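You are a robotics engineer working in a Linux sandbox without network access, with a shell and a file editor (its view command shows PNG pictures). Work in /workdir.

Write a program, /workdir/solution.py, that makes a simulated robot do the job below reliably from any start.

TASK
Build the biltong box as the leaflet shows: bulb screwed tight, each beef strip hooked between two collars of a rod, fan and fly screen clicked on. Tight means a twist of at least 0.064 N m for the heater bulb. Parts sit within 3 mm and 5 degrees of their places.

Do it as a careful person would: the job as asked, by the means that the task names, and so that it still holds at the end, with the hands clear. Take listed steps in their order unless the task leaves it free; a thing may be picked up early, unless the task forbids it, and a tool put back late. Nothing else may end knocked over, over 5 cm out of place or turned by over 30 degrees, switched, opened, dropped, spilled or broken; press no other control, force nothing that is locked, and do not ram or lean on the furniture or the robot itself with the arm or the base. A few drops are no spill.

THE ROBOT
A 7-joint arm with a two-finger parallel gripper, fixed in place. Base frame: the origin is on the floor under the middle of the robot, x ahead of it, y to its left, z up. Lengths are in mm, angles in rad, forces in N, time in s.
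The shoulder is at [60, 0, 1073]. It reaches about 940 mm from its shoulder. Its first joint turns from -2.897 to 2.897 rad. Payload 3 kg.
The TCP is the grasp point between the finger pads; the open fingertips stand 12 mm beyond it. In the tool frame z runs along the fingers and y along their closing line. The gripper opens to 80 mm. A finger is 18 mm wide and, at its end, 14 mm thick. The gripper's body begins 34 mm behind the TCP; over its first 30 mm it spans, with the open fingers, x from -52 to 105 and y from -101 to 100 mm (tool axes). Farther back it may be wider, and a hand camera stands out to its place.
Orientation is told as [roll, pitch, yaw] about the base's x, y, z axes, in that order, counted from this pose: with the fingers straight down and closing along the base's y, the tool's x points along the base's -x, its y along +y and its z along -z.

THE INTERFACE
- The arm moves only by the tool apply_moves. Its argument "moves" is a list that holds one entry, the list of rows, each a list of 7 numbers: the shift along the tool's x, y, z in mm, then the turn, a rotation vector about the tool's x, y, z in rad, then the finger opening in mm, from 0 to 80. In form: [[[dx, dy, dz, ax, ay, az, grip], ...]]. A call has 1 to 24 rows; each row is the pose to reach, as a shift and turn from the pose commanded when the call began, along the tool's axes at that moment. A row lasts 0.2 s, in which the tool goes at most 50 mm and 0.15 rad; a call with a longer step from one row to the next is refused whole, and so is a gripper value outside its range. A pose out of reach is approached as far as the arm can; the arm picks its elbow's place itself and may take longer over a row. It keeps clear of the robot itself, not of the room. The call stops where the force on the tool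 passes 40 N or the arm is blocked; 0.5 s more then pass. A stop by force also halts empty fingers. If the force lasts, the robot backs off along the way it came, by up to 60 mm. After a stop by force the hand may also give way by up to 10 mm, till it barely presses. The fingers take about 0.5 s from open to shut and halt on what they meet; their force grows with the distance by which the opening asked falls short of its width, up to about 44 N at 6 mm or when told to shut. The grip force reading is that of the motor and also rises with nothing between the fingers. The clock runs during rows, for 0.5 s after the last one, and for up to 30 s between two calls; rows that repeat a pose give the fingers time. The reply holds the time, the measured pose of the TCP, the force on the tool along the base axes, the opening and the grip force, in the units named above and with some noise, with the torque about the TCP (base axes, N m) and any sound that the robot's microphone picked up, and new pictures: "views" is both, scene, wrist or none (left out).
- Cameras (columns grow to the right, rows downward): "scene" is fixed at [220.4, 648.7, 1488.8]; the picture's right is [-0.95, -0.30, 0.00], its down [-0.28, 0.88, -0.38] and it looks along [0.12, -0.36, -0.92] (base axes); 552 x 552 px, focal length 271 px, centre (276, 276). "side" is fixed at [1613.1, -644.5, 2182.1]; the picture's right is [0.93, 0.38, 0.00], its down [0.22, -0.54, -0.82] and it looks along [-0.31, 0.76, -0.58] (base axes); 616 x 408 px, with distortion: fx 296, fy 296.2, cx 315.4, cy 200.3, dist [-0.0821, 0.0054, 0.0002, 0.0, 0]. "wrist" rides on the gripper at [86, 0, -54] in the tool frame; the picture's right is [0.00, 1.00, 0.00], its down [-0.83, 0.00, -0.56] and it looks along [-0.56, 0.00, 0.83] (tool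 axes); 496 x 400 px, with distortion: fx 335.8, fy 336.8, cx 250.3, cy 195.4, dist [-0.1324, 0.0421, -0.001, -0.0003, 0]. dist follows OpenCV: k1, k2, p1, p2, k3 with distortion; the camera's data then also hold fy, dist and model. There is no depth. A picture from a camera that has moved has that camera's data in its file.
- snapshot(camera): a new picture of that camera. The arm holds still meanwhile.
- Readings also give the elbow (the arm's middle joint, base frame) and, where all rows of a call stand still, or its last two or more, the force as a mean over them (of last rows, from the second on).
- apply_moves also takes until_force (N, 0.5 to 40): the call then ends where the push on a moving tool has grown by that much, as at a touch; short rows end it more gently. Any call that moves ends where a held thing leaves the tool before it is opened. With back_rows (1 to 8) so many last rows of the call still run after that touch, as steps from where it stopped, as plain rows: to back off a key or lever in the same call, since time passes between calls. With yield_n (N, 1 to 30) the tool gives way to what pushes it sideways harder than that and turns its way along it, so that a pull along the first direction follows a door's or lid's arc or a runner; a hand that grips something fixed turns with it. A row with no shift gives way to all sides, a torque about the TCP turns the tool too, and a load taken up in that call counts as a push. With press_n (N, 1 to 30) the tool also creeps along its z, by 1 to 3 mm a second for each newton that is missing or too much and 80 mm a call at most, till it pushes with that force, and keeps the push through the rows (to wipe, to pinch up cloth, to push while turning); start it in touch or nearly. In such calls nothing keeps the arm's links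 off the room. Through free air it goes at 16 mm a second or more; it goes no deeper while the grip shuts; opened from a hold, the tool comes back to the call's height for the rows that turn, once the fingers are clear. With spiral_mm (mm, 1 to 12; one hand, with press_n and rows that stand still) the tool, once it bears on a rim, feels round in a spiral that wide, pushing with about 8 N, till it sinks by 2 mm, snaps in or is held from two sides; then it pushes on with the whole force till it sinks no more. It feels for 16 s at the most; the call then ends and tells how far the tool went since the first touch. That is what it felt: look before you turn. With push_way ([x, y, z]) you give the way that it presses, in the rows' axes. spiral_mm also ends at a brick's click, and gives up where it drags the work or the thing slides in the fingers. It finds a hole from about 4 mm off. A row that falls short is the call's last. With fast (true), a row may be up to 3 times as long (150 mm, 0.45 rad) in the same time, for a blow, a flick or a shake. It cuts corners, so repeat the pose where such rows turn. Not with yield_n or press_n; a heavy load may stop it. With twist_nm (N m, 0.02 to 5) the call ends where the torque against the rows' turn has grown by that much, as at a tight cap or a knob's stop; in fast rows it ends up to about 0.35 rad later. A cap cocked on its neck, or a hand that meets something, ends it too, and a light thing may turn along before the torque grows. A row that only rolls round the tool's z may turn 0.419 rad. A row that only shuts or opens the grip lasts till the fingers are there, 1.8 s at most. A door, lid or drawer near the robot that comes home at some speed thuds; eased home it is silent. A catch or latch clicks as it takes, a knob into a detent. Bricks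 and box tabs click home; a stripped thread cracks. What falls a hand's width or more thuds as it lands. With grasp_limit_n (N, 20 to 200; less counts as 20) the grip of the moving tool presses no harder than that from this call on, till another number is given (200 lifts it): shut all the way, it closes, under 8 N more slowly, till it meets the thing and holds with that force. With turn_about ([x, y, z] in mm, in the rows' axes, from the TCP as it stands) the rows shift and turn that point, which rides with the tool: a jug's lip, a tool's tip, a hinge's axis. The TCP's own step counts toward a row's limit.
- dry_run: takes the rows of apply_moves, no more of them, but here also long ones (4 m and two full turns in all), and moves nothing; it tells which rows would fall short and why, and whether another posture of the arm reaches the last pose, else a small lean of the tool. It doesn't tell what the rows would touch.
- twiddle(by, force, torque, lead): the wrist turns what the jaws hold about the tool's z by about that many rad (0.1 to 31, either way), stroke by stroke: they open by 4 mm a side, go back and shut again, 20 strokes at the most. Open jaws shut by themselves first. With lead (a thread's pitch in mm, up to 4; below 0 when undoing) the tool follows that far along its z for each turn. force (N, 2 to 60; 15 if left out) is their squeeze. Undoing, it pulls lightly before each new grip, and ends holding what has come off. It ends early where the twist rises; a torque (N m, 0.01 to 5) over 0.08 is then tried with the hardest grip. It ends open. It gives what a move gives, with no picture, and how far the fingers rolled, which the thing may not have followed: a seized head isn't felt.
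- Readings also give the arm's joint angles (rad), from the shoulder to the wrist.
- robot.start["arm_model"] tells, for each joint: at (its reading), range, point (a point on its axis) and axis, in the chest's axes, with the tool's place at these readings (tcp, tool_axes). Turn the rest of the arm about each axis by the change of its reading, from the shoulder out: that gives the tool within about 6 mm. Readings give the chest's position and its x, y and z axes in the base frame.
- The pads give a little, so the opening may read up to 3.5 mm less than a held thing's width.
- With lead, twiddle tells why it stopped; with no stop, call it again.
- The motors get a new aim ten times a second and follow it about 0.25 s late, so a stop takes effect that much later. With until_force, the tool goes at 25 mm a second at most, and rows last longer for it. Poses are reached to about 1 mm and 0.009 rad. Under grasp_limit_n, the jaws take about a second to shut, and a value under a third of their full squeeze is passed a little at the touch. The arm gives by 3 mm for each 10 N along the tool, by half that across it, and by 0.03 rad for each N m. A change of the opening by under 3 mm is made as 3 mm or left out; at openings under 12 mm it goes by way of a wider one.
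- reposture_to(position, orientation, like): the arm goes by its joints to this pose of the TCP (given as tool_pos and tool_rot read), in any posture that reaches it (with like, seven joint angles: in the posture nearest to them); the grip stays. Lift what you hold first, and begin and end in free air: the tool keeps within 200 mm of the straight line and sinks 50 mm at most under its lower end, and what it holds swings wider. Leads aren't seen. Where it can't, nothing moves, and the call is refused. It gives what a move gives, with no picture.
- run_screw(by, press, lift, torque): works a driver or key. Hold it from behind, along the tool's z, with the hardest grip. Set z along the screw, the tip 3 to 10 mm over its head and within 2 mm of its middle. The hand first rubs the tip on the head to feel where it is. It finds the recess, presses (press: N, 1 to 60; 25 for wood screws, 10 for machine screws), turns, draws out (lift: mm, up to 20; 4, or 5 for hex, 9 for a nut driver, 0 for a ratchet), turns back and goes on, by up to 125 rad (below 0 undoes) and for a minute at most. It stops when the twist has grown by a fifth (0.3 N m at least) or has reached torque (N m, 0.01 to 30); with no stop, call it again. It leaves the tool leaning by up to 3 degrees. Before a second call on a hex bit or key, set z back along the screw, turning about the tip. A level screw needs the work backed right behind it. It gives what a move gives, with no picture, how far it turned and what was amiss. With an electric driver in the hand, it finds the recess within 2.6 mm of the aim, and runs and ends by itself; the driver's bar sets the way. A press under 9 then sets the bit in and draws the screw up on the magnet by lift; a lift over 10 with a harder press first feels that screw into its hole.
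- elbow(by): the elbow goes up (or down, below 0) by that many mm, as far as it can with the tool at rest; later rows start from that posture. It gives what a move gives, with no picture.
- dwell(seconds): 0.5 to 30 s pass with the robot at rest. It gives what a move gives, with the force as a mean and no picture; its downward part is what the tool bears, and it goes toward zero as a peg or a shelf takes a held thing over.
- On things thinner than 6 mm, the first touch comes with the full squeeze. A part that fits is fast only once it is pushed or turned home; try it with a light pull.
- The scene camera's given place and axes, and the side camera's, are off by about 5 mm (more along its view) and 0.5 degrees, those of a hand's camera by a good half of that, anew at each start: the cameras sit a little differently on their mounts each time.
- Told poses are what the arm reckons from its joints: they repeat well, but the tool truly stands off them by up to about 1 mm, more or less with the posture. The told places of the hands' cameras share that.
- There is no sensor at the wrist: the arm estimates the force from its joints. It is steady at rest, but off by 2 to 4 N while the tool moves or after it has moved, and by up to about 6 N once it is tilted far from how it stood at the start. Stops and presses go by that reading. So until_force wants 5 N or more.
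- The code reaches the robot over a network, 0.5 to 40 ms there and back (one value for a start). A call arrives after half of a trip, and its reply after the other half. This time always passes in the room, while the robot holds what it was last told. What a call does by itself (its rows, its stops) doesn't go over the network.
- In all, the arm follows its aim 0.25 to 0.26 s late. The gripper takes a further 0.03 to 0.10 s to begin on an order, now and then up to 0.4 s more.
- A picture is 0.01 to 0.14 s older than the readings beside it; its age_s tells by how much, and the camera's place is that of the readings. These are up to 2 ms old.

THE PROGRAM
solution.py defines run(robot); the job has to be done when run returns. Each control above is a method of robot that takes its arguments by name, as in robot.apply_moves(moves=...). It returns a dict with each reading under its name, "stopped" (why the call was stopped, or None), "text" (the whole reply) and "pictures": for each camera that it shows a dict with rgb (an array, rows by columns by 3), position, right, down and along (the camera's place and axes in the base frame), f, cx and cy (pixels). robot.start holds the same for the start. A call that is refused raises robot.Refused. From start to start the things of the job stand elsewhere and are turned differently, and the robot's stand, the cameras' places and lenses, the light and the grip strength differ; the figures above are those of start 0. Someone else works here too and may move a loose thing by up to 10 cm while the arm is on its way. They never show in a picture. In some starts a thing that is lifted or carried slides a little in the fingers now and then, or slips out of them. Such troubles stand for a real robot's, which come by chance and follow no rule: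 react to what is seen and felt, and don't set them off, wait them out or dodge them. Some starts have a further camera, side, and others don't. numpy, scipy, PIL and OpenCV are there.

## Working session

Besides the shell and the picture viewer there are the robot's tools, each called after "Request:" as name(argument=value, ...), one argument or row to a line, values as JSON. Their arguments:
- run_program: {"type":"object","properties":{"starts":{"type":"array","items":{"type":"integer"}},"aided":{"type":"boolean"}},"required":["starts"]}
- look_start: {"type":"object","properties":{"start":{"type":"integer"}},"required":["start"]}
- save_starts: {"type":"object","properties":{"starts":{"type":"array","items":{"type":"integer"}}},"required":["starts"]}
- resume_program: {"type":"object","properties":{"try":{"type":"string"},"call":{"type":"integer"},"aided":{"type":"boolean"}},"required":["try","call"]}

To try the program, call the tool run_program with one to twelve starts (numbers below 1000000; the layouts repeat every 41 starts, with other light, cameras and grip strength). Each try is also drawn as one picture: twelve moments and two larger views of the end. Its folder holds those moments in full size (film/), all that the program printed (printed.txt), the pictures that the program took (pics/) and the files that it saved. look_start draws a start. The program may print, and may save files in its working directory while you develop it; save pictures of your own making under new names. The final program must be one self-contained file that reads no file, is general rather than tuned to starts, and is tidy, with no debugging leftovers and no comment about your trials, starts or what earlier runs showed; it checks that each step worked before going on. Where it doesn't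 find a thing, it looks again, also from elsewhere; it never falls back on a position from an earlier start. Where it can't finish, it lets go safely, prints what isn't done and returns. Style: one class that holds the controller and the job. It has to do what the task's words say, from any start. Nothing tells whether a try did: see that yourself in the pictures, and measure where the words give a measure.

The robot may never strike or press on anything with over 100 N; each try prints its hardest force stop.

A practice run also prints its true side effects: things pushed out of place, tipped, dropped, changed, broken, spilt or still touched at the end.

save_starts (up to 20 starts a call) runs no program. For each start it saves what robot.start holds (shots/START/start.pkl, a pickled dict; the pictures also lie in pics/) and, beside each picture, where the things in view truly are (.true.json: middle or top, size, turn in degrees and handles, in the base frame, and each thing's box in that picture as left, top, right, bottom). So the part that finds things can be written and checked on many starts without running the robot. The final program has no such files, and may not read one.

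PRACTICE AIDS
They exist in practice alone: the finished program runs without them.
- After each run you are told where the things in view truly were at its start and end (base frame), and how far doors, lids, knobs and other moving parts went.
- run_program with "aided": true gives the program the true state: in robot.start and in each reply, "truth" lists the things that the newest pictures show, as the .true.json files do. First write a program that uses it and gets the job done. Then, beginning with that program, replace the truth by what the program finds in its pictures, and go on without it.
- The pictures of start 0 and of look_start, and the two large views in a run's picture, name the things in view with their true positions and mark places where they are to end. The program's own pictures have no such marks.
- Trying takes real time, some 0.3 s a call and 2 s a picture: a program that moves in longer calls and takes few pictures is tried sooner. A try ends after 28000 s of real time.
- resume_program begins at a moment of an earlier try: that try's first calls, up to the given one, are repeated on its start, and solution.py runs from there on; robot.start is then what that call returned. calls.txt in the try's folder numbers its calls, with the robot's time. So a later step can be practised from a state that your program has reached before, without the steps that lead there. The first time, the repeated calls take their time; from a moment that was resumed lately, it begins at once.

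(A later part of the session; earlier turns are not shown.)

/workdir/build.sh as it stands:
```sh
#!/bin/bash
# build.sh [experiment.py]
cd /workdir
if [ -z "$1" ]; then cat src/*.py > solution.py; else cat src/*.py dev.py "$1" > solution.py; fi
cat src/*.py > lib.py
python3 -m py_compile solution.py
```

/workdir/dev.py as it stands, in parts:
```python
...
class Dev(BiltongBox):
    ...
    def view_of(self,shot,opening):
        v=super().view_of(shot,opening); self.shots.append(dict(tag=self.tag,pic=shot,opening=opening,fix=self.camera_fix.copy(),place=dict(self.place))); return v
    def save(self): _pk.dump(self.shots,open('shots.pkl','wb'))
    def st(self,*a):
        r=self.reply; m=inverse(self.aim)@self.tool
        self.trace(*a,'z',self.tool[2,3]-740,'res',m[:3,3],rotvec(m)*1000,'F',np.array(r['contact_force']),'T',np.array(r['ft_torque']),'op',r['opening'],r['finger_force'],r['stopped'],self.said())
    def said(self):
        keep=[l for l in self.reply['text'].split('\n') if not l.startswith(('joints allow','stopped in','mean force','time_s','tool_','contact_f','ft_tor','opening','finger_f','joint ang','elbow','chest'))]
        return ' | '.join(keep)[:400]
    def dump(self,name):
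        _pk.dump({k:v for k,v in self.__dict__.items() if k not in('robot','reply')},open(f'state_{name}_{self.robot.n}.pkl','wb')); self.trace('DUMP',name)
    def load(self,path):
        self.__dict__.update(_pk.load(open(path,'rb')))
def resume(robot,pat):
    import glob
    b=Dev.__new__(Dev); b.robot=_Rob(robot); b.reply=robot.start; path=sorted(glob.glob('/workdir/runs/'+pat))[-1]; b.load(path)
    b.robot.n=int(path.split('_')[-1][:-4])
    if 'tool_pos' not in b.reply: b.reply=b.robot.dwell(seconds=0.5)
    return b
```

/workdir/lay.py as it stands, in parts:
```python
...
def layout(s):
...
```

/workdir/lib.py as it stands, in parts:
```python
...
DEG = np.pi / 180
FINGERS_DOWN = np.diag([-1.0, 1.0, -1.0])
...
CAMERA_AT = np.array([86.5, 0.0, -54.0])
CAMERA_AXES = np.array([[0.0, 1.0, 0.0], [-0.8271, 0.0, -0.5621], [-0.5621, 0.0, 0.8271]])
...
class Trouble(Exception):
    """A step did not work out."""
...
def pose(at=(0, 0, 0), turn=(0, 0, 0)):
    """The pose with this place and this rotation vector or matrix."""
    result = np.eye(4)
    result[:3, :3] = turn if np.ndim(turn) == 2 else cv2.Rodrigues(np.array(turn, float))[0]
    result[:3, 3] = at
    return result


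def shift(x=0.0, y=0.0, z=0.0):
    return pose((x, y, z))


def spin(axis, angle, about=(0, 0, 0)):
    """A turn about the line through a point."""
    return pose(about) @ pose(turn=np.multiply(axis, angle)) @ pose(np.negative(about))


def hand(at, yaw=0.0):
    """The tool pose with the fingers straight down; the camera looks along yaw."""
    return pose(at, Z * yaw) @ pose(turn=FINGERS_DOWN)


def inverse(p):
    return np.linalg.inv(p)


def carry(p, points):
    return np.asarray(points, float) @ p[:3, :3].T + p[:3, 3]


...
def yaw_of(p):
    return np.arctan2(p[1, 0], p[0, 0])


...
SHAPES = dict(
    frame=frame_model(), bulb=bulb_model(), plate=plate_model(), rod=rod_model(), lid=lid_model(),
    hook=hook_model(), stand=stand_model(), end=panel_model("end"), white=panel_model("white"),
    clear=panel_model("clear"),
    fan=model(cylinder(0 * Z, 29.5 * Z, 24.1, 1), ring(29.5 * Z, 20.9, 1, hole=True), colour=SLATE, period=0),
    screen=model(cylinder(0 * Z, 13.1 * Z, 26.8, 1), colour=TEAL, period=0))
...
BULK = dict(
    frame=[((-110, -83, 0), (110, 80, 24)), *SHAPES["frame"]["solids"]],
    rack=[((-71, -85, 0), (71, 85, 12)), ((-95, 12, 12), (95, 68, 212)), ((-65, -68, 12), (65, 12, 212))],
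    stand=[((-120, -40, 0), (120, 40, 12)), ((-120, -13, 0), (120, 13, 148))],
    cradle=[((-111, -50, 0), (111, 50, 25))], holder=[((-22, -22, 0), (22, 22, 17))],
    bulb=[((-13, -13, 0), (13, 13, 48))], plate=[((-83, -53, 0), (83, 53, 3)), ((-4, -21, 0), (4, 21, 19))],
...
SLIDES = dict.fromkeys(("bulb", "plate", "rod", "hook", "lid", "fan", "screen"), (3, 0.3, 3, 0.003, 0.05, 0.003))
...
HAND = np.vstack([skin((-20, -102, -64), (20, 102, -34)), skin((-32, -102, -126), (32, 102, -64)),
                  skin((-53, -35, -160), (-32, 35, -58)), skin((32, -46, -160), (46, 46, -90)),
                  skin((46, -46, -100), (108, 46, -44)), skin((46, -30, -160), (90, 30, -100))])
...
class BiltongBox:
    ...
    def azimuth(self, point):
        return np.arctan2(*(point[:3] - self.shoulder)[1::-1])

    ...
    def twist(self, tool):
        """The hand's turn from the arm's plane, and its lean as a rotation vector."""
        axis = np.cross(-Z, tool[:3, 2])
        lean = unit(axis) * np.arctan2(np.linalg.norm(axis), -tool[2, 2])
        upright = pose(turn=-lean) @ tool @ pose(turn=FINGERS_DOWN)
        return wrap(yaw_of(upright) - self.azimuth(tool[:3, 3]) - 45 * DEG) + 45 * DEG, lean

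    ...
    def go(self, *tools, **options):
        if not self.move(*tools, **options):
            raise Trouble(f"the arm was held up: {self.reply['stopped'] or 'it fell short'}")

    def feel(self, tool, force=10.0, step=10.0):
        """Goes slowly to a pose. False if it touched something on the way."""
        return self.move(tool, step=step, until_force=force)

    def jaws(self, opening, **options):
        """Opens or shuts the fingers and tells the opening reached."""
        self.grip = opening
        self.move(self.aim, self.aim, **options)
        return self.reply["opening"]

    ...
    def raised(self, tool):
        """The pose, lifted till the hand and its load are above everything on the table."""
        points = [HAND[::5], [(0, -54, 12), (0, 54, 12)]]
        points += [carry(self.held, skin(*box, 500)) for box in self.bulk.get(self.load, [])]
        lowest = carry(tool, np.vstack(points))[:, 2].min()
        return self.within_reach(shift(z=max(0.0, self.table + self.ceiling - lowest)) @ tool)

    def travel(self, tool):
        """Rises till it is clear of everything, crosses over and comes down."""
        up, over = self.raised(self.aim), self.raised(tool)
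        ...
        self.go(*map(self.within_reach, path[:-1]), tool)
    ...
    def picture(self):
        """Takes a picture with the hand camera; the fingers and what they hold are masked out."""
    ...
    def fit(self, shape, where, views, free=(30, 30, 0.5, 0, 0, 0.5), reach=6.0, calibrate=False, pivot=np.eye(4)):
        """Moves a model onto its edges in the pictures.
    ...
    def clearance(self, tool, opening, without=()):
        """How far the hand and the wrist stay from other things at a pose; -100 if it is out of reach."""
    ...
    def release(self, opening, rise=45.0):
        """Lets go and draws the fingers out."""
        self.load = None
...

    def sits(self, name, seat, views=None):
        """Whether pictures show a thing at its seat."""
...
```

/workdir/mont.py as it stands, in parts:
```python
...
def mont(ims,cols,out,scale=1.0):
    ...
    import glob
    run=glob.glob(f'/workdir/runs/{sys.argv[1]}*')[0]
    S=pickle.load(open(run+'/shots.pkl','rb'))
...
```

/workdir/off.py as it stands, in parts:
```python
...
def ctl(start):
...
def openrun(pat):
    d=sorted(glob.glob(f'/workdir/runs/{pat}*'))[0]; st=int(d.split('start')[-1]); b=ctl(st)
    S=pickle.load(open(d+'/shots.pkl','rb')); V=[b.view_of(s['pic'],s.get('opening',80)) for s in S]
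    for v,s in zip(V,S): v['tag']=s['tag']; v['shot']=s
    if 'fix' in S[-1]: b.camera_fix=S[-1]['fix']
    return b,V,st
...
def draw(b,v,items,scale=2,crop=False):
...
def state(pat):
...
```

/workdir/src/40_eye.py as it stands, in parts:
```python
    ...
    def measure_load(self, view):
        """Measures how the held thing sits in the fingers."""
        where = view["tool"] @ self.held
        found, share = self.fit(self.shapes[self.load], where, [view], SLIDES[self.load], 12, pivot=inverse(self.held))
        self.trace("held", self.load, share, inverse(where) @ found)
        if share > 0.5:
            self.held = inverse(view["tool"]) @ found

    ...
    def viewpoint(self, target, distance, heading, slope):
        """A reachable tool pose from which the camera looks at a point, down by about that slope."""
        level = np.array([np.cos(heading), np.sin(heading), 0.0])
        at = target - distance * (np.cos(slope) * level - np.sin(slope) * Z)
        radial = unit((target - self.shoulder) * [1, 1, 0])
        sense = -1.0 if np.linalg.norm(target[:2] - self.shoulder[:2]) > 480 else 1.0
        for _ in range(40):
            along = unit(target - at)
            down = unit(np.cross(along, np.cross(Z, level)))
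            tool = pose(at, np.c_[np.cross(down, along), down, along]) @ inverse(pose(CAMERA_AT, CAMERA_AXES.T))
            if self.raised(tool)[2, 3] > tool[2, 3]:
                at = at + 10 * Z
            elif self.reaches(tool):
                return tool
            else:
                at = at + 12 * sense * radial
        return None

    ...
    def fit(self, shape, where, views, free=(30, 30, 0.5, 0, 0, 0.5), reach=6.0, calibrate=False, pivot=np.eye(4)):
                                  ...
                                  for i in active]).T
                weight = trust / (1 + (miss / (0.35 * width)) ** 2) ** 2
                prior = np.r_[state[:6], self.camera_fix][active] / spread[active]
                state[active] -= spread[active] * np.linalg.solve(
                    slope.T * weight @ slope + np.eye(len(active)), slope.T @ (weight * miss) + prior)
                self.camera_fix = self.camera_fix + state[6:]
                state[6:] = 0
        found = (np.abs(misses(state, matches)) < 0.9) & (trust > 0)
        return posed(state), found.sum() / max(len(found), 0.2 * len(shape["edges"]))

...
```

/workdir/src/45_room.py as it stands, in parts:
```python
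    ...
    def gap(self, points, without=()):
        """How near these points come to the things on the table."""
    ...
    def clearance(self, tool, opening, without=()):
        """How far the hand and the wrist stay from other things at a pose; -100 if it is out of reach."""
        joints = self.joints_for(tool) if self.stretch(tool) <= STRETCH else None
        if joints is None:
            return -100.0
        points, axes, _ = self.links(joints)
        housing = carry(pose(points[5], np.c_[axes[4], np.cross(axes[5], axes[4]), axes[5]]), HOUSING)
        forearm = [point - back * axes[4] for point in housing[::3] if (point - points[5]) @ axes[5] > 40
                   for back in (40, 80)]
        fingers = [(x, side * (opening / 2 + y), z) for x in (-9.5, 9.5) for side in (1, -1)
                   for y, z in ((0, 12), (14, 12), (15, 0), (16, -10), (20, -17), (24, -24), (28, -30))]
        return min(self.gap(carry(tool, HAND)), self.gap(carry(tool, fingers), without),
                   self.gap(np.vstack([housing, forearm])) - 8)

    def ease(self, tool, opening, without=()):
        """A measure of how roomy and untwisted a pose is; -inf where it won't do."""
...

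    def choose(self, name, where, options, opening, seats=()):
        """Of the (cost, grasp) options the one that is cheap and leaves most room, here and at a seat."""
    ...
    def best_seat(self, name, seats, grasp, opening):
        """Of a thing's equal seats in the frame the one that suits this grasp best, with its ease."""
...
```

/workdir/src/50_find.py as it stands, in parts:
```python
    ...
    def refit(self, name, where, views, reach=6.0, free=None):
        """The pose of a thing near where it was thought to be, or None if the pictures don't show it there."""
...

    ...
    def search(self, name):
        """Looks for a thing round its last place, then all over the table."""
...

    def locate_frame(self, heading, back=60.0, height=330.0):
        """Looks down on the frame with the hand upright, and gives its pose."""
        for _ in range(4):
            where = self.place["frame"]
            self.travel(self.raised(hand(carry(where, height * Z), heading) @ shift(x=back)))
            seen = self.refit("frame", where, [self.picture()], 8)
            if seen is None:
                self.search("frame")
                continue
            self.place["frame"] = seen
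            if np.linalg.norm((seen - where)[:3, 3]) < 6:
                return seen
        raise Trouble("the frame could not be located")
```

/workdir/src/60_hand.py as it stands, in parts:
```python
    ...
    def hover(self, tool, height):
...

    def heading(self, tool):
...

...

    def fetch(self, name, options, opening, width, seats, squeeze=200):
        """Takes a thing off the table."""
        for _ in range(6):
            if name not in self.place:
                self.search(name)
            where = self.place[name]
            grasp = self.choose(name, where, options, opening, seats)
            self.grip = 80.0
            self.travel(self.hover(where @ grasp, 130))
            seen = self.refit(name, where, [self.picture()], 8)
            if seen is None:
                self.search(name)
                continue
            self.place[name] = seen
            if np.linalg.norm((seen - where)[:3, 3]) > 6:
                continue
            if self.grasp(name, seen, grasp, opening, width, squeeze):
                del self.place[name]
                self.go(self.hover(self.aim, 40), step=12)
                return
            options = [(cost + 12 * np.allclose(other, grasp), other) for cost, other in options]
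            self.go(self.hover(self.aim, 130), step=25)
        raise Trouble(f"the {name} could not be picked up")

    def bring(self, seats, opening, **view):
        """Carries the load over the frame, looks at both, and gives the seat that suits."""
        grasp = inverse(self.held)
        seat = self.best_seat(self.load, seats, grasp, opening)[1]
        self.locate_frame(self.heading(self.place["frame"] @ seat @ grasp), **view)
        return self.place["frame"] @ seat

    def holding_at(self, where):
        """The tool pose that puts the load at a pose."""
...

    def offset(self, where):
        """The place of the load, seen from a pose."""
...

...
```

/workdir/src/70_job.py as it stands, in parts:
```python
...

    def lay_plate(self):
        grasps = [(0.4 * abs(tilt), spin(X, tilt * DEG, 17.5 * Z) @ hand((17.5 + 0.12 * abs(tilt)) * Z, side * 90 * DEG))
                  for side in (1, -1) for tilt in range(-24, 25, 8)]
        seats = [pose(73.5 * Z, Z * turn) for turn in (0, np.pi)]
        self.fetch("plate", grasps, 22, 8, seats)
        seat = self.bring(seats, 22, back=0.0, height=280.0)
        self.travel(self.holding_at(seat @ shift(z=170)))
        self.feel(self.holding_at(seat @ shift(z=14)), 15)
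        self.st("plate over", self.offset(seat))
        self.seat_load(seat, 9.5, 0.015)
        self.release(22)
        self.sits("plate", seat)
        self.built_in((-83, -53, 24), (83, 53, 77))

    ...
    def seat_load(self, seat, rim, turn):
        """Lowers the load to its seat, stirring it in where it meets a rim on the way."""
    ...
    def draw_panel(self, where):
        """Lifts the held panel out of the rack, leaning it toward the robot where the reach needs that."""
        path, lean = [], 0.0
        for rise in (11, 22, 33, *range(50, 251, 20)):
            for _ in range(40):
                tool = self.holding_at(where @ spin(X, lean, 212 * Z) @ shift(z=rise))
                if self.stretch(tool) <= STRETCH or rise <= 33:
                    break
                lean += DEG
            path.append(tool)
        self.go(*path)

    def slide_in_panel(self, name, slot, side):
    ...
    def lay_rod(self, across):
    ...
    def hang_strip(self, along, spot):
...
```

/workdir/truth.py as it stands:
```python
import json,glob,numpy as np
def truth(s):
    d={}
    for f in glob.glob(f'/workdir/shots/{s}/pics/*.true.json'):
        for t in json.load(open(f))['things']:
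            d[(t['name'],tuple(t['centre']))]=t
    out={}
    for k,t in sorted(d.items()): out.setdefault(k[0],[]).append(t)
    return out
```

```bash
cd /workdir; cat > t7.py <<'E'
from lay import *
for s in range(20):
    b,L,_=layout(s); b.place=L; res=[]
    for yaw,tilt,off in itertools.product((0,90,180,270),range(-24,25,6),(0,10,-10)):
        if yaw%180==0 and off: continue
        at=np.array([0,off,17.5+.12*abs(tilt)]); op=22 if yaw%180 else 56
        g=hand(at,yaw*DEG)@spin(Y,tilt*DEG); T=L['plate']@g
        if not -1.9<b.twist(T)[0]<3.4: continue
        c=b.clearance(T,op,('plate',))
        if c<0: continue
        c2=max(b.clearance(S,op) for S in [L['frame']@pose(73.5*Z,Z*t)@g for t in (0,np.pi)])
        res.append((round(min(c,c2,12)-.15*abs(tilt)-.1*abs(off),1),yaw,tilt,off,round(c),round(c2)))
    res.sort(reverse=True); print(s,[r for r in res if r[1]%180][:1],[r for r in res if r[1]%180==0][:1])
E
python3 t7.py
```

```text
0 [(np.float64(-5.1), 270, 18, 10, 1, -1)] [(np.float64(-5.9), 0, -24, 0, 2, -2)]
1 [(np.float64(7.7), 270, 12, 10, 22, 11)] [(np.float64(8.0), 180, -12, 0, 11, 10)]
2 [(np.float64(-5.1), 270, 18, 10, 10, -1)] []
3 [(np.float64(7.7), 270, 12, 10, 16, 11)] []
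4 [(np.float64(4.2), 270, 12, 10, 7, 11)] []
5 [(np.float64(-0.2), 90, 12, -10, 3, 11)] [(np.float64(7.6), 180, 12, 0, 9, 12)]
6 [(np.float64(-0.5), 90, 12, -10, 2, 11)] []
7 [] []
8 [(np.float64(-11.6), 270, 24, 0, 11, -8)] []
9 [(np.float64(-5.1), 270, 18, 10, 5, -1)] []
10 [(np.float64(-5.1), 270, 18, 10, 3, -1)] []
11 [(np.float64(-0.8), 270, 6, -10, 1, 3)] []
12 [(np.float64(-11.6), 270, 24, 0, 10, -8)] []
13 [(np.float64(-11.6), 90, 24, 0, 2, -8)] []
14 [(np.float64(-1.3), 270, 12, 0, 5, 1)] [(np.float64(3.3), 0, 24, 0, 7, 8)]
15 [(np.float64(-5.1), 90, 18, -10, 0, -1)] []
16 [(np.float64(-5.1), 270, 18, 10, 8, -1)] []
17 [(np.float64(-10.7), 270, 18, 0, 2, -8)] []
18 [(np.float64(-1.3), 90, 12, 0, 5, 1)] [(np.float64(3.9), 180, 24, 0, 14, 8)]
19 [(np.float64(-5.1), 270, 18, 10, 3, -1)] []
```

```bash
cd /workdir; python3 - <<'E'
s=open('src/45_room.py').read()
s=s.replace('''        return min(self.gap(carry(tool, HAND)), self.gap(carry(tool, fingers), without),
                   self.gap(np.vstack([housing, forearm])) - 8)''','''        body = carry(tool, HAND)
        return min(self.gap(body), body[:, 2].min() - self.table, self.gap(carry(tool, fingers), without),
                   self.gap(np.vstack([housing, forearm])) - 8)''')
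open('src/45_room.py','w').write(s)
s=open('src/60_hand.py').read()
a=s.index('    def fetch('); b=s.index('    def bring(')
s=s[:a]+'''    def fetch(self, name, options, opening, width, seats=(), squeeze=200):
        """Takes a thing off the table."""
        for _ in range(6):
            if name not in self.place:
                self.search(name)
            where = self.place[name]
            grasp = self.choose(name, where, options, opening, seats)
            self.grip = 80.0
            self.travel(self.hover(where @ grasp, 130))
            seen = self.refit(name, where, [self.picture()], 8)
            if seen is None:
                self.search(name)
                continue
            self.place[name] = seen
            if np.linalg.norm((seen - where)[:3, 3]) > 6:
                continue
            if self.grasp(name, seen, grasp, opening, width, squeeze):
                del self.place[name]
                self.go(self.hover(self.aim, 40), step=12)
                return
            options = [(cost + 12 * np.allclose(other, grasp), other) for cost, other in options]
            self.go(self.hover(self.aim, 130), step=25)
        raise Trouble(f"the {name} could not be picked up")

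'''+s[b:]
open('src/60_hand.py','w').write(s)

s=open('src/50_find.py').read()
a=s.index('    def locate_frame(')
s=s[:a]+'''    def locate(self, name, heading, back=60.0, height=330.0):
        """Looks down on a thing with the hand upright, and gives its pose."""
        for _ in range(4):
            if name not in self.place:
                self.search(name)
            where = self.place[name]
            self.travel(self.raised(hand(carry(where, height * Z), heading) @ shift(x=back)))
            seen = self.refit(name, where, [self.picture()], 8)
            if seen is None:
                self.search(name)
                continue
            self.place[name] = seen
            if np.linalg.norm((seen - where)[:3, 3]) < 6:
                return seen
        raise Trouble(f"the {name} could not be located")
'''
open('src/50_find.py','w').write(s)
s=open('src/60_hand.py').read()
s=s.replace('''        self.locate_frame(self.heading(self.place["frame"] @ seat @ grasp), **view)
        return self.place["frame"] @ seat''','''        return self.locate("frame", self.heading(self.place["frame"] @ seat @ grasp), **view) @ seat''')
open('src/60_hand.py','w').write(s)

s=open('src/70_job.py').read()
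a=s.index('    def lay_plate('); b=s.index('        seat = self.bring(seats, 22')
s=s[:a]+'''    def right_plate(self):
        """Rests the plate on the lid's ring to take it anew with the hand upright."""
        upright = hand(17.5 * Z, yaw_of(inverse(self.held) @ pose(turn=FINGERS_DOWN)))
        lid = self.locate("lid", self.azimuth(self.place["lid"][:3, 3]), 0.0, 260.0)
        rest = max((lid @ pose(28 * Z, Z * k * np.pi / 6) for k in range(12)),
                   key=lambda where: min(self.ease(where @ upright, 22), self.ease(self.holding_at(where), 22)))
        self.travel(self.holding_at(rest @ shift(z=60)))
        self.feel(self.holding_at(rest @ shift(z=6)))
        self.feel(self.holding_at(rest @ shift(z=-2)), 5, 2)
        self.st("rest", self.offset(rest))
        self.load = None
        self.jaws(22)
        self.go(shift(z=4) @ self.aim, rest @ shift(z=4) @ upright)
        if not self.grasp("plate", rest, upright, 22, 8):
            raise Trouble("the plate could not be taken anew")

    def lay_plate(self):
        grasps = [(0.4 * abs(tilt), hand((17.5 + 0.08 * abs(tilt)) * Z, side * 90 * DEG) @ spin(Y, tilt * DEG))
                  for side in (1, -1) for tilt in range(-32, 33, 8)]
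        seats = [pose(73.5 * Z, Z * turn) for turn in (0, np.pi)]
        self.fetch("plate", grasps, 22, 8)
        if self.best_seat("plate", seats, inverse(self.held), 22)[0] < 4:
            self.right_plate()
'''+s[b:]
open('src/70_job.py','w').write(s)
s=open('dev.py').read()
s=s.replace('''    if 'tool_pos' not in b.reply''','''    b.shapes={k:(dict(v,solids=b.shapes[k]['solids']) if k=='frame' else v) for k,v in SHAPES.items()}; b.bulk={**BULK,**{k:b.bulk[k] for k in ('frame','rack')}}
    if 'tool_pos' not in b.reply''')
open('dev.py','w').write(s)
E
cat > exp.py <<'E'
def run(robot):
    b=resume(robot,'022*/state_bulb*')
    try:
        b.lay_plate(); b.dump('plate')
        b.slide_in_panel('end',-60,pose((99,0,0),Z*np.pi/2)); b.dump('end1')
        b.slide_in_panel('end',-20,pose((-99,0,0),Z*np.pi/2)); b.dump('end2')
        b.slide_in_panel('white',60,shift(y=69)); b.dump('white')
    except Trouble as e: print('TROUBLE',e,b.reply['text'][:100],b.said())
    finally: b.save()
E
./build.sh exp.py
```

```text
(no output)
```

Request:
resume_program(
  try="runs/022_start9",
  call=118,
  aided=true,
)

```text
start 9: the program ran to its end; ended at 390 s after 58 calls; force stops 0; side effects: wj drip is still touched; picture: runs/023_start9/film.png
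truly, at the start (base frame, mm): biltong box frame middle [490.0, 347.0, 852.0], turned -51.0 degrees; drip plate middle [626.0, 209.0, 749.0], turned 47.0 degrees; notched end panel middle [340.0, 519.0, 852.0], turned -15.0 degrees; notched end panel middle [350.0, 558.0, 852.0], turned -15.0 degrees; clear front panel middle [361.0, 596.0, 852.0], turned -15.0 degrees; white back panel middle [372.0, 635.0, 852.0], turned -15.0 degrees; hanging rod middle [313.0, 217.0, 758.0], turned -28.0 degrees; hanging rod middle [330.0, 248.0, 758.0], turned -28.0 degrees; hanging rod middle [347.0, 280.0, 758.0], turned -28.0 degrees; hooked beef strip middle [656.0, 48.0, 828.0], turned 50.0 degrees; hooked beef strip middle [679.0, 76.0, 828.0], turned 50.0 degrees; hooked beef strip middle [703.0, 104.0, 828.0], turned 50.0 degrees; hooked beef strip middle [727.0, 133.0, 828.0], turned 50.0 degrees; hooked beef strip middle [750.0, 161.0, 828.0], turned 50.0 degrees; hooked beef strip middle [774.0, 190.0, 828.0], turned 50.0 degrees; biltong box lid middle [161.0, 476.0, 754.0], turned -44.0 degrees
truly, at the end (base frame, mm): biltong box frame middle [490.0, 347.0, 852.0], turned -51.0 degrees; drip plate middle [224.0, 532.0, 1133.0], turned 163.0 degrees; notched end panel middle [340.0, 519.0, 852.0], turned -15.0 degrees; notched end panel middle [350.0, 558.0, 852.0], turned -15.0 degrees; clear front panel middle [361.0, 596.0, 852.0], turned -15.0 degrees; white back panel middle [372.0, 635.0, 852.0], turned -15.0 degrees; hanging rod middle [313.0, 217.0, 758.0], turned -28.0 degrees; hanging rod middle [330.0, 248.0, 758.0], turned -28.0 degrees; hanging rod middle [347.0, 280.0, 758.0], turned -28.0 degrees; hooked beef strip middle [656.0, 48.0, 828.0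], turned 50.0 degrees; hooked beef strip middle [679.0, 76.0, 828.0], turned 50.0 degrees; hooked beef strip middle [703.0, 104.0, 828.0], turned 50.0 degrees; hooked beef strip middle [727.0, 133.0, 828.0], turned 50.0 degrees; hooked beef strip middle [750.0, 161.0, 828.0], turned 50.0 degrees; hooked beef strip middle [774.0, 190.0, 828.0], turned 50.0 degrees; biltong box lid middle [161.0, 476.0, 754.0], turned -44.0 degrees
TROUBLE the frame was not found time_s: 390.1
tool_pos: [224.1, 532.9, 1141.3]
tool_rot: [-0.002, 0.176, 1.27]
contact_force: [0.5,
```

```bash
cd /workdir; ./L 1 200
```

```text
/workdir/runs/023_start9
[118 p-1] chose plate -3.12 [ 0.    0.   18.78] yaw 90.00 z [-0.0, 0.2756, -0.9613]
[121 p0] plate 1.0 [625.18 208.86 740.  ] yaw 46.98 z [0.0, 0.0, 1.0]
[129 p1] held plate 0.43 [ 0.2   0.08 -0.06] yaw -0.15 z [-0.0018, 0.0067, 1.0]
[129 p1] lid 0.89 [159.78 475.61 740.  ] yaw 135.81 z [0.0, 0.0, 1.0]
[132 p1] rest [ 0.27 -0.28 -0.1 ] z 46.6 res [-0.24  0.26 -0.06] [ 1.14  0.06 -3.92] F [-0.4 -0.3  1.7] T [-0.1  -0.12 -0.06] op 7.7 30.9 stopped in row 5: the force on the tool changed by as much as 
[140 p2] held plate 0.45 [ 0.08  0.07 -0.12] yaw -0.01 z [-0.001, -0.0052, 1.0]
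[140 p2] frame 0.33 [489.96 347.44 740.07] yaw -51.05 z [0.0, 0.0, 1.0]
[143 p3] held plate 0.51 [ 0.29 -0.29 -0.6 ] yaw 0.01 z [-0.0022, 0.0006, 1.0]
[143 p3] frame 0.1 [358.83 187.17 740.  ] yaw 150.75 z [0.0, 0.0, 1.0]
[143 p3] frame 0.05 [384.87 176.63 740.  ] yaw 152.88 z [0.0, 0.0, 1.0]
[143 p3] frame 0.05 [319.94 338.68 740.  ] yaw 47.07 z [0.0, 0.0, 1.0]
[143 p3] frame 0.11 [341.16 207.28 740.  ] yaw 157.42 z [0.0, 0.0, 1.0]
[146 p4] held plate 0.45 [ 0.05 -0.21 -0.19] yaw -0.02 z [-0.0001, 0.006, 1.0]
[146 p4] frame 0.05 [584.71 228.94 740.  ] yaw 128.13 z [0.0, 0.0, 1.0]
[146 p4] frame 0.05 [349.61 207.08 740.  ] yaw 132.91 z [0.0, 0.0, 1.0]
[146 p4] frame 0.04 [624.77 235.36 740.  ] yaw 45.07 z [0.0, 0.0, 1.0]
[146 p4] frame 0.05 [375.48 182.06 740.  ] yaw 129.28 z [0.0, 0.0, 1.0]
[149 p5] held plate 0.51 [ 0.02 -0.08 -0.09] yaw -0.03 z [-0.0006, 0.0026, 1.0]
[152 p6] held plate 0.53 [ 0.03 -0.02 -0.01] yaw -0.01 z [0.0002, 0.0014, 1.0]
[155 p7] held plate 0.54 [0.01 0.07 0.01] yaw 0.00 z [0.0, -0.0024, 1.0]
[158 p8] held plate 0.52 [0.03 0.05 0.04] yaw -0.04 z [-0.0, -0.0009, 1.0]
[161 p9] held plate 0.44 [-0.1   0.2   0.28] yaw 0.00 z [0.001, -0.003, 1.0]
[161 p9] frame 0.19 [163.44 473.37 740.  ] yaw 136.03 z [0.0, 0.0, 1.0]
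[161 p9] frame 0.49 [490.65 347.48 740.  ] yaw 128.59 z [0.0, 0.0, 1.0]
[161 p9] frame 0.22 [159.67 434.66 740.  ] yaw 45.49 z [0.0, 0.0, 1.0]
[161 p9] frame 0.11 [120.58 472.36 740.  ] yaw 45.72 z [0.0, 0.0, 1.0]
[164 p10] held plate 0.46 [-0.   -0.12 -0.05] yaw 0.01 z [0.0001, 0.0044, 1.0]
[167 p11] held plate 0.49 [ 0.02 -0.1  -0.12] yaw 0.01 z [0.0, 0.002, 1.0]
[170 p12] held plate 0.59 [ 0.05 -0.08 -0.07] yaw -0.01 z [0.0007, 0.0022, 1.0]
[173 p13] held plate 0.41 [ 0.01 -0.02  0.04] yaw -0.04 z [-0.0003, 0.0018, 1.0]
[176 p14] held plate 0.58 [-0.01  0.07  0.06] yaw -0.03 z [-0.0004, -0.0021, 1.0]
[176 p14] frame 0.22 [160.37 477.75 740.  ] yaw 135.63 z [0.0, 0.0, 1.0]
[176 p14] frame 0.15 [118.88 472.79 740.  ] yaw 45.80 z [0.0, 0.0, 1.0]
[176 p14] frame 0.21 [159.44 433.32 740.  ] yaw 45.88 z [0.0, 0.0, 1.0]
[176 p14] frame 0.18 [339.11 196.99 740.  ] yaw 150.16 z [0.0, 0.0, 1.0]
```

```bash
cd /workdir; cat > dv.py <<'E'
# dv.py run idx,idx [scale] [cols]: pictures with the recorded fits drawn in
from off import *
import sys
d=sorted(glob.glob(f'/workdir/runs/{sys.argv[1]}*'))[0]; b=ctl(int(d.split('start')[-1])); S=pickle.load(open(d+'/shots.pkl','rb')); ims=[]
scale=float(sys.argv[3]) if len(sys.argv)>3 else 1.3
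for i in map(int,sys.argv[2].split(',')):
    s=S[i]; b.camera_fix=s['fix']; v=b.view_of(s['pic'],s['opening']); items=[]
    for shape,where,free in s.get('fits',[])[-3:]:
        v['free']=np.unpackbits(free)[:400*496].reshape(400,496); items.append(draw(b,v,[(shape,where)],scale)); v0=v
    im=draw(b,v,[],scale)
    base=im.copy()
    for o in items: m=(o!=base).any(2); im[m]=o[m]
    cv2.putText(im,str(i),(4,14),0,.5,(0,255,0),1); ims.append(im)
mont(ims,int(sys.argv[4]) if len(sys.argv)>4 else 3,'v/m.png')
E
python3 - <<'E'
s=open('/workdir/dev.py').read()
s=s.replace("place=dict(self.place))); return v","place=dict(self.place),load=self.load,held=self.held,fits=[])); v['idx']=len(self.shots)-1; return v\n    def fit(self,shape,where,views,*a,**k):\n        r=super().fit(shape,where,views,*a,**k)\n        for v in views:\n            if 'idx' in v and len(self.shots[v['idx']]['fits'])<4: self.shots[v['idx']]['fits'].append((shape,r[0],np.packbits(v['free'])))\n        return r")
open('/workdir/dev.py','w').write(s)
E
python3 mont.py 023 1,2,3,9 1 4; cp v/m.png v/a.png; python3 mont.py 022 13,14,15 1 3; python3 -c "
import cv2,numpy as np
a=cv2.imread('v/a.png');b=cv2.imread('v/m.png');b=np.pad(b,((0,0),(0,a.shape[1]-b.shape[1]),(0,0)));cv2.imwrite('v/m.png',np.vstack([a,b]))"
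```

```text
(no output)
```

View /workdir/v/m.png

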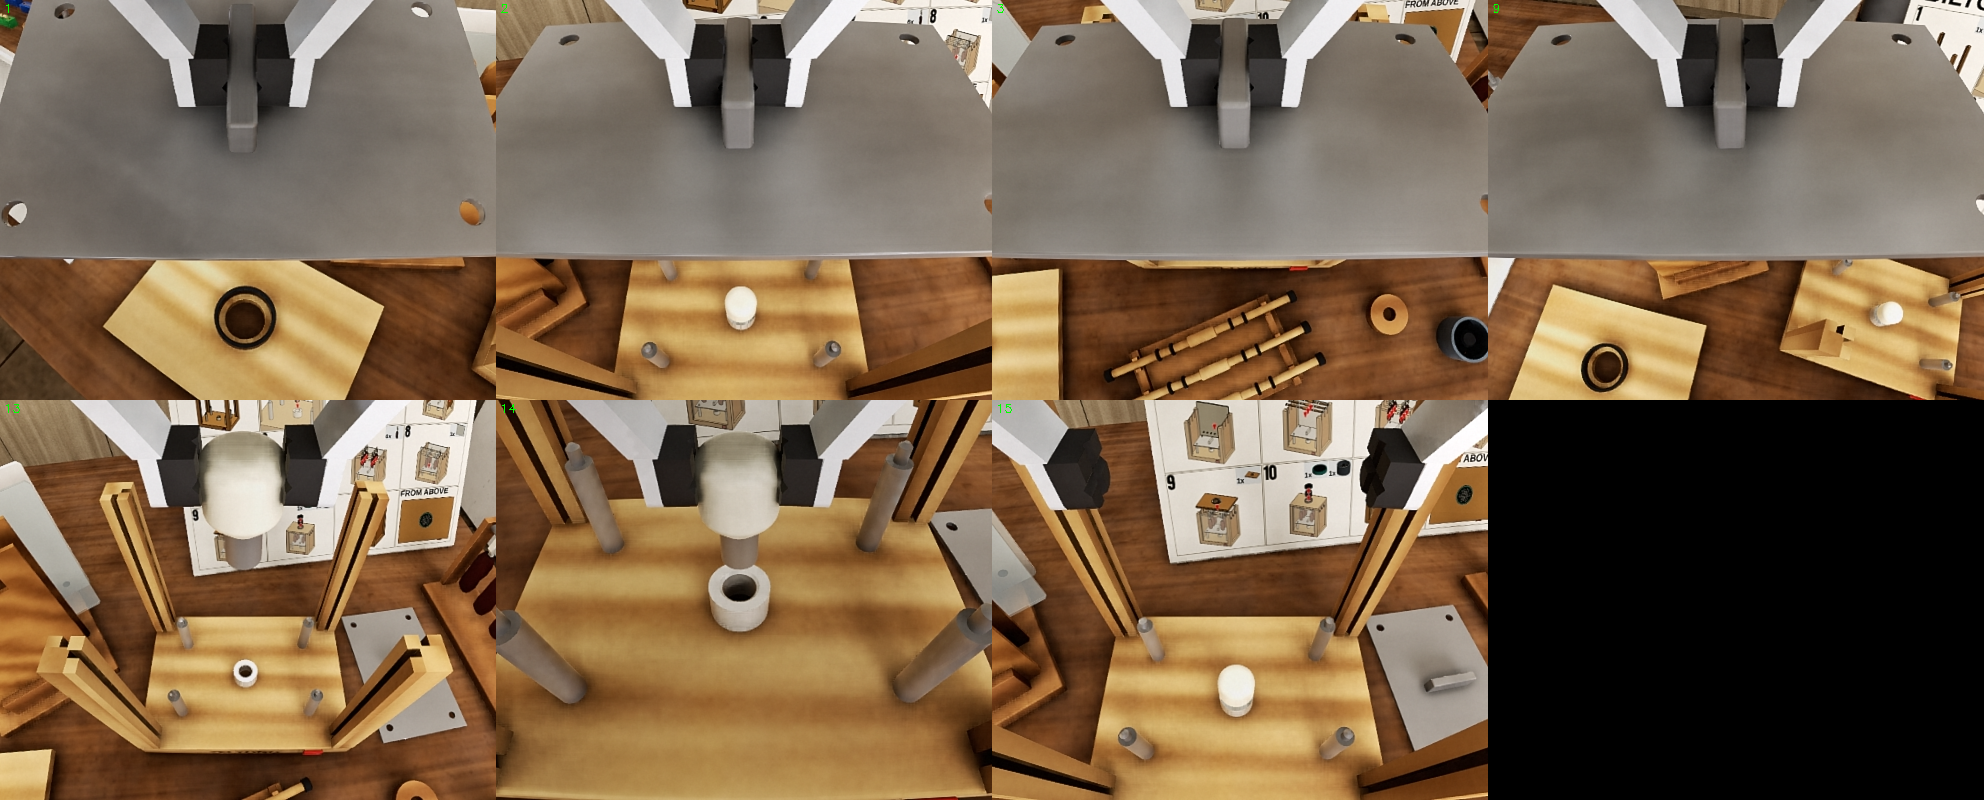

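```bash
cd /workdir; python3 - <<'E'
s=open('src/40_eye.py').read()
s=s.replace('''            tool = pose(at, np.c_[np.cross(down, along), down, along]) @ inverse(pose(CAMERA_AT, CAMERA_AXES.T))
''','''            tool = pose(at, np.c_[np.cross(down, along), down, along]) @ past @ inverse(pose(CAMERA_AT, CAMERA_AXES.T))
''').replace('''        for _ in range(40):
            along''','''        past = spin(X, -20 * DEG * (self.load == "plate"))
        for _ in range(40):
            along''')
s=s.replace('max(len(found), 0.2 * len(shape["edges"]))','max(len(found), min(120, 0.2 * len(shape["edges"])))')
s=s.replace('''        found, share = self.fit(self.shapes[self.load], where, [view], SLIDES[self.load], 12, pivot=inverse(self.held))
''','''        shape = dict(self.shapes[self.load], edges=self.shapes[self.load]["edges"] * (np.arange(12) != 10))
        found, share = self.fit(shape, where, [view], SLIDES[self.load], 12, pivot=inverse(self.held))
''')
open('src/40_eye.py','w').write(s)
s=open('src/70_job.py').read()
s=s.replace('back=0.0, height=280.0','back=20.0, height=420.0')
open('src/70_job.py','w').write(s)
E
./build.sh exp.py; python3 - <<'E'
from off import *
b=state('022*/state_bulb*'); b.load='plate'; t=np.array([500,300,740.]); T=b.viewpoint(t,400,0.6,1.3); print(carry(inverse(T@pose(CAMERA_AT,CAMERA_AXES.T)),t))
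E
```

```text
[  -0.   -136.81  375.88]
```

Request:
resume_program(
  try="runs/022_start9",
  call=118,
  aided=true,
)

```text
start 9: the program ran to its end; ended at 488 s after 100 calls; force stops 0; side effects: none; picture: runs/024_start9/film.png
truly, at the start (base frame, mm): biltong box frame middle [490.0, 347.0, 852.0], turned -51.0 degrees; drip plate middle [626.0, 209.0, 749.0], turned 47.0 degrees; notched end panel middle [340.0, 519.0, 852.0], turned -15.0 degrees; notched end panel middle [350.0, 558.0, 852.0], turned -15.0 degrees; clear front panel middle [361.0, 596.0, 852.0], turned -15.0 degrees; white back panel middle [372.0, 635.0, 852.0], turned -15.0 degrees; hanging rod middle [313.0, 217.0, 758.0], turned -28.0 degrees; hanging rod middle [330.0, 248.0, 758.0], turned -28.0 degrees; hanging rod middle [347.0, 280.0, 758.0], turned -28.0 degrees; hooked beef strip middle [656.0, 48.0, 828.0], turned 50.0 degrees; hooked beef strip middle [679.0, 76.0, 828.0], turned 50.0 degrees; hooked beef strip middle [703.0, 104.0, 828.0], turned 50.0 degrees; hooked beef strip middle [727.0, 133.0, 828.0], turned 50.0 degrees; hooked beef strip middle [750.0, 161.0, 828.0], turned 50.0 degrees; hooked beef strip middle [774.0, 190.0, 828.0], turned 50.0 degrees; biltong box lid middle [161.0, 476.0, 754.0], turned -44.0 degrees
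truly, at the end (base frame, mm): biltong box frame middle [490.0, 347.0, 852.0], turned -51.0 degrees; drip plate middle [491.0, 348.0, 823.0], turned 129.0 degrees; notched end panel middle [553.0, 270.0, 864.0], turned 39.0 degrees; notched end panel middle [429.0, 425.0, 864.0], turned 39.0 degrees; clear front panel middle [361.0, 596.0, 852.0], turned -16.0 degrees; white back panel middle [545.0, 391.0, 864.0], turned 129.0 degrees; hanging rod middle [313.0, 217.0, 758.0], turned -28.0 degrees; hanging rod middle [330.0, 248.0, 758.0], turned -28.0 degrees; hanging rod middle [347.0, 280.0, 758.0], turned -28.0 degrees; hooked beef strip middle [656.0, 48.0, 828.0], turned 50.0 degrees; hooked beef strip middle [679.0, 76.0, 828.0], turned 50.0 degrees; hooked beef strip middle [703.0, 104.0, 828.0], turned 50.0 degrees; hooked beef strip middle [727.0, 133.0, 828.0], turned 50.0 degrees; hooked beef strip middle [750.0, 161.0, 828.0], turned 50.0 degrees; hooked beef strip middle [774.0, 190.0, 828.0], turned 50.0 degrees; biltong box lid middle [161.0, 476.0, 754.0], turned -44.0 degrees
```

```bash
cd /workdir; sed -i "s/r\['stopped'\],self.said())/(r['stopped'] or '')[:34],self.said())/; s/'res',m\[:3,3\],rotvec(m)\*1000,//" dev.py; ./L 1 200 | tail -n +6
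```

```text
[132 p1] rest [-0.19 -0.19 -0.32] z 46.4 res [-0.13 -0.19 -0.03] [-1.27 -0.26 -1.97] F [-0.5 -1.2 -0.2] T [-0.04 -0.24 -0.13] op 7.7 30.7 stopped in row 4: the force on the tool changed by as much as 
[140 p2] held plate 0.69 [ 0.2  -0.28 -0.54] yaw 0.05 z [-0.0021, 0.0014, 1.0]
[140 p2] frame 0.84 [489.96 347.53 740.07] yaw -51.08 z [0.0, 0.0, 1.0]
[142 p2] plate over [-0.09  0.13 14.39] z 105.9 res [ 0.13 -0.04 -0.27] [ 0.79 -2.39 -1.14] F [-0.4  0.8  0.2] T [-0.06 -0.15  0.05] op 7.7 31.2 None 
[143 p2] seat 0 [-0.49 -0.05 -0.31] z 91.2 res [-0.02 -0.47  0.  ] [ 0.88 -2.43 -1.14] F [-0.7  1.1  0. ] T [-0.12 -0.09  0.06] op 7.7 30.9 stopped in row 7: the force on the tool changed by as much a
[148 p3] sits plate 0.84 [-0.54  0.4   1.06] yaw 0.11 z [0.0012, -0.0143, 0.9999]
[148 p3] DUMP plate
[154 p5] end 0.82 [339.59 519.68 740.  ] yaw -15.72 z [-0.0033, -0.0116, 0.9999]
[154 p5] chose end 41.71 [  0.   0. 203.] yaw 180.00 z [0.0, 0.0, -1.0]
[159 p5] drawn z 453.0 res [-0.28 -0.03 -0.02] [ 1.07 -2.24  2.51] F [-0.5  0.8  0.4] T [-0.11 -0.07 -0.07] op 3.8 31.4 None 
[162 p6] frame 0.89 [490.54 347.11 740.07] yaw -51.09 z [0.0, 0.0, 1.0]
[165 p6] down [ 0.16 -0.28 11.93] z 227.0 res [-0.38  0.09  0.06] [1.99 2.22 1.2 ] F [-0.3  1.9 -0.4] T [-0.25 -0.34  0.14] op 3.8 30.8 None 
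[166 p6] bottom [-0.52  0.14  0.43] z 215.5 res [ 0.16  0.54 -2.43] [2.   2.05 1.12] F [-1.6  0.3 -1.5] T [-0.34 -0.22  0.17] op 3.8 30.8 stopped in row 9: the force on the tool changed by as much as 
[171 p7] sits end 0.57 [-0.09  0.03 -0.46] yaw -0.03 z [-0.0031, 0.0003, 1.0]
[171 p7] DUMP end1
[177 p9] end 0.72 [350.36 558.34 740.  ] yaw -15.73 z [-0.0033, -0.0118, 0.9999]
[177 p9] chose end 41.69 [  0.   0. 203.] yaw 180.00 z [0.0, 0.0, -1.0]
[182 p9] drawn z 452.5 res [-0.38  0.15  0.34] [ 4.69 -2.39  4.1 ] F [ 0.1  0.5 -0.5] T [-0.01 -0.08 -0.02] op 3.8 31.7 None 
[185 p10] frame 0.89 [490.44 347.65 740.07] yaw -51.11 z [0.0, 0.0, 1.0]
[188 p10] down [-0.59  0.33 12.93] z 228.0 res [-0.16 -0.06 -0.67] [-1.95  3.98 -2.21] F [-0.6 -1.3 -0.6] T [ 0.25 -0.21  0.31] op 3.8 30.9 None 
[189 p10] bottom [-0.36  0.14  0.03] z 215.1 res [-0.44 -0.26 -2.38] [-1.99  4.   -2.3 ] F [-0.5 -1.4  0.3] T [0.1  0.02 0.2 ] op 3.8 31.2 stopped in row 10: the force on the tool changed by as much a
[194 p11] sits end 0.59 [-0.39 -0.15 -0.39] yaw -0.19 z [-0.0027, -0.0015, 1.0]
[194 p11] DUMP end2
[200 p13] white 0.94 [371.98 636.11 740.  ] yaw -15.72 z [-0.0048, -0.0172, 0.9998]
[200 p13] chose white 39.56 [  0.   0. 203.] yaw 180.00 z [0.0, 0.0, -1.0]
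[205 p13] drawn z 452.7 res [-0.01  0.09  0.17] [ 0.72  0.01 -2.16] F [-0.9 -0.1 -1.8] T [-0.06 -0.01  0.09] op 3.8 30.7 None 
[209 p14] frame 0.87 [490.33 346.87 740.07] yaw -51.10 z [0.0, 0.0, 1.0]
[212 p14] down [-0.46 -0.03 12.13] z 227.2 res [ 0.03 -0.28 -0.09] [-2.19  1.87 -3.16] F [ 1.6  0.9 -1.1] T [-0.05 -0.27 -0.06] op 3.8 30.4 None 
[213 p14] bottom [-0.51 -0.24 -0.57] z 214.5 res [ 0.1  -0.62 -1.82] [-2.04  1.98 -2.31] F [-0.8 -1.   1. ] T [ 0.04 -0.3   0.01] op 3.8 31.3 stopped in row 10: the force on the tool changed by as muc
[218 p15] sits white 0.75 [0.   0.17 1.01] yaw -0.05 z [0.0001, 0.0016, 1.0]
[218 p15] DUMP white
```

```bash
cd /workdir; cat >> src/70_job.py <<'E'

    def put_on_lid(self):
        self.grip = 80.0
        self.locate("frame", self.azimuth(self.place["frame"][:3, 3]))
        seats = [pose(216 * Z, Z * turn) for turn in (0, np.pi)]
        self.fetch("lid", [(0, hand(31.5 * Z, k * np.pi / 6)) for k in range(12)], 72, 56.6, seats)
        seat = self.place["frame"] @ self.best_seat("lid", seats, inverse(self.held), 66)[1]
        self.travel(self.holding_at(seat @ shift(z=30)))
        self.picture()
        self.feel(self.holding_at(seat @ shift(z=12)))
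        self.seat_load(seat, 8, 0.012)
        self.release(72)
        self.sits("lid", seat)
        self.place["lid"] = seat
        self.ceiling = 300.0

    def click_on(self, name, height, grip, width):
        self.fetch(name, [(0, hand(grip * Z, k * np.pi / 4)) for k in range(8)], 72, width)
        self.held = self.held @ spin(Z, yaw_of(inverse(self.held) @ pose(turn=FINGERS_DOWN)))
        heading = self.azimuth(self.place["lid"][:3, 3])
        seat = pose(carry(self.locate("lid", heading, 0.0, 130.0), height * Z), Z * heading)
        self.travel(self.holding_at(seat @ shift(z=20)))
        self.picture()
        for force in (5, 10, 15, 20, 25):
            self.feel(self.holding_at(seat @ shift(z=-10)), 6, 2)
            self.st("push", self.offset(seat))
        self.picture()
        self.release(72)
        self.sits(name, seat)
E
cat > exp.py <<'E'
def run(robot):
    b=resume(robot,'024*/state_white*')
    try:
        for y in (36,0,-36): b.lay_rod(y)
        b.dump('rods')
        b.hang_strip(-92.5,(42.3,36))
    except Trouble as e: print('TROUBLE',e,b.reply['text'][:100],b.said())
    finally: b.save()
E
./build.sh exp.py
```

```text
(no output)
```

Request:
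resume_program(
  try="runs/024_start9",
  call=218,
  aided=true,
)

```text
start 9: the program ran to its end; ended at 581 s after 65 calls; force stops 0; side effects: none; picture: runs/025_start9/film.png
truly, at the start (base frame, mm): biltong box frame middle [490.0, 347.0, 852.0], turned -51.0 degrees; drip plate middle [626.0, 209.0, 749.0], turned 47.0 degrees; notched end panel middle [340.0, 519.0, 852.0], turned -15.0 degrees; notched end panel middle [350.0, 558.0, 852.0], turned -15.0 degrees; clear front panel middle [361.0, 596.0, 852.0], turned -15.0 degrees; white back panel middle [372.0, 635.0, 852.0], turned -15.0 degrees; hanging rod middle [313.0, 217.0, 758.0], turned -28.0 degrees; hanging rod middle [330.0, 248.0, 758.0], turned -28.0 degrees; hanging rod middle [347.0, 280.0, 758.0], turned -28.0 degrees; hooked beef strip middle [656.0, 48.0, 828.0], turned 50.0 degrees; hooked beef strip middle [679.0, 76.0, 828.0], turned 50.0 degrees; hooked beef strip middle [703.0, 104.0, 828.0], turned 50.0 degrees; hooked beef strip middle [727.0, 133.0, 828.0], turned 50.0 degrees; hooked beef strip middle [750.0, 161.0, 828.0], turned 50.0 degrees; hooked beef strip middle [774.0, 190.0, 828.0], turned 50.0 degrees; biltong box lid middle [161.0, 476.0, 754.0], turned -44.0 degrees
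truly, at the end (base frame, mm): biltong box frame middle [490.0, 347.0, 852.0], turned -51.0 degrees; drip plate middle [491.0, 348.0, 823.0], turned 129.0 degrees; notched end panel middle [553.0, 271.0, 864.0], turned 39.0 degrees; notched end panel middle [429.0, 425.0, 864.0], turned 39.0 degrees; clear front panel middle [361.0, 596.0, 852.0], turned -16.0 degrees; white back panel middle [545.0, 391.0, 864.0], turned 129.0 degrees; hanging rod middle [491.0, 348.0, 932.0], turned -51.0 degrees; hanging rod middle [519.0, 370.0, 932.0], turned -51.0 degrees; hanging rod middle [347.0, 280.0, 758.0], turned -28.0 degrees; hooked beef strip middle [656.0, 48.0, 828.0], turned 50.0 degrees; hooked beef strip middle [679.0, 76.0, 828.0], turned 50.0 degrees; hooked beef strip middle [703.0, 104.0, 828.0], turned 50.0 degrees; hooked beef strip middle [727.0, 133.0, 828.0], turned 50.0 degrees; hooked beef strip middle [750.0, 161.0, 828.0], turned 50.0 degrees; hooked beef strip middle [774.0, 190.0, 828.0], turned 50.0 degrees; biltong box lid middle [161.0, 476.0, 754.0], turned -44.0 degrees
TROUBLE there is no room to take hold of the rod time_s: 580.6
tool_pos: [348.5, 477.3, 1141.1]
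tool_rot: [0.004, 0.174, 1.028]
contact_force: [0.1,
```

```bash
cd /workdir; ./L 1 200 | cut -c1-170
```

```text
/workdir/runs/025_start9
[218 p-1] chose rod 17.21 [ 0.    1.04 22.49] yaw -0.00 z [0.0, -0.2079, -0.9781]
[222 p0] rod 0.84 [329.48 248.37 740.  ] yaw 151.82 z [0.0, 0.0, 1.0]
[229 p1] held rod 0.44 [ 1.67 -0.08  0.19] yaw 0.15 z [-0.021, 0.0, 0.9998]
[229 p1] frame 0.76 [490.81 347.5  740.07] yaw -51.08 z [0.0, 0.0, 1.0]
[231 p1] seat 0 [ 0.1  -0.66  0.23] z 196.0 F [-0.5  1.2  1.5] T [-0.25  0.04  0.03] op 10.6 31.0 stopped in row 18: the force on th 
[236 p2] sits rod 0.76 [-0.92 -0.49 -0.96] yaw -0.04 z [-0.0023, -0.0005, 1.0]
[251 p7] rod 0.76 [312.52 216.38 740.  ] yaw 151.83 z [0.0, 0.0, 1.0]
[251 p7] rod 0.76 [346.67 280.02 740.  ] yaw 151.84 z [0.0, 0.0, 1.0]
[251 p7] rod 0.5 [298.35 224.02 740.  ] yaw 151.82 z [0.0, 0.0, 1.0]
[251 p7] rod 0.51 [360.88 272.43 740.  ] yaw 151.90 z [0.0, 0.0, 1.0]
[251 p7] chose rod 26.46 [ 0.    0.52 22.57] yaw -0.00 z [0.0, -0.1045, -0.9945]
[254 p8] rod 0.88 [312.47 216.26 740.  ] yaw 151.80 z [0.0, 0.0, 1.0]
[261 p9] held rod 0.36 [ 0.11 -0.55 -0.5 ] yaw -0.11 z [0.0015, 0.0002, 1.0]
[261 p9] frame 0.72 [491.   347.41 740.07] yaw -51.14 z [0.0, 0.0, 1.0]
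[263 p9] seat 0 [0.15 0.01 0.33] z 195.6 F [-0.3  0.5  3.4] T [-0.37 -0.07  0.12] op 10.6 30.8 stopped in row 18: the force on th 
[268 p10] sits rod 0.79 [-0.41 -0.54 -0.75] yaw 0.03 z [-0.0051, -0.0003, 1.0]
[283 p15] rod 0.83 [346.64 279.79 740.  ] yaw 151.87 z [0.0, 0.0, 1.0]
[283 p15] rod 0.55 [360.92 272.25 740.  ] yaw 151.91 z [0.0, 0.0, 1.0]
[283 p15] rod 0.54 [332.48 287.4  740.  ] yaw 151.86 z [0.0, 0.0, 1.0]
[283 p15] rod 0.26 [426.72 305.88 740.  ] yaw 130.37 z [0.0, 0.0, 1.0]
```

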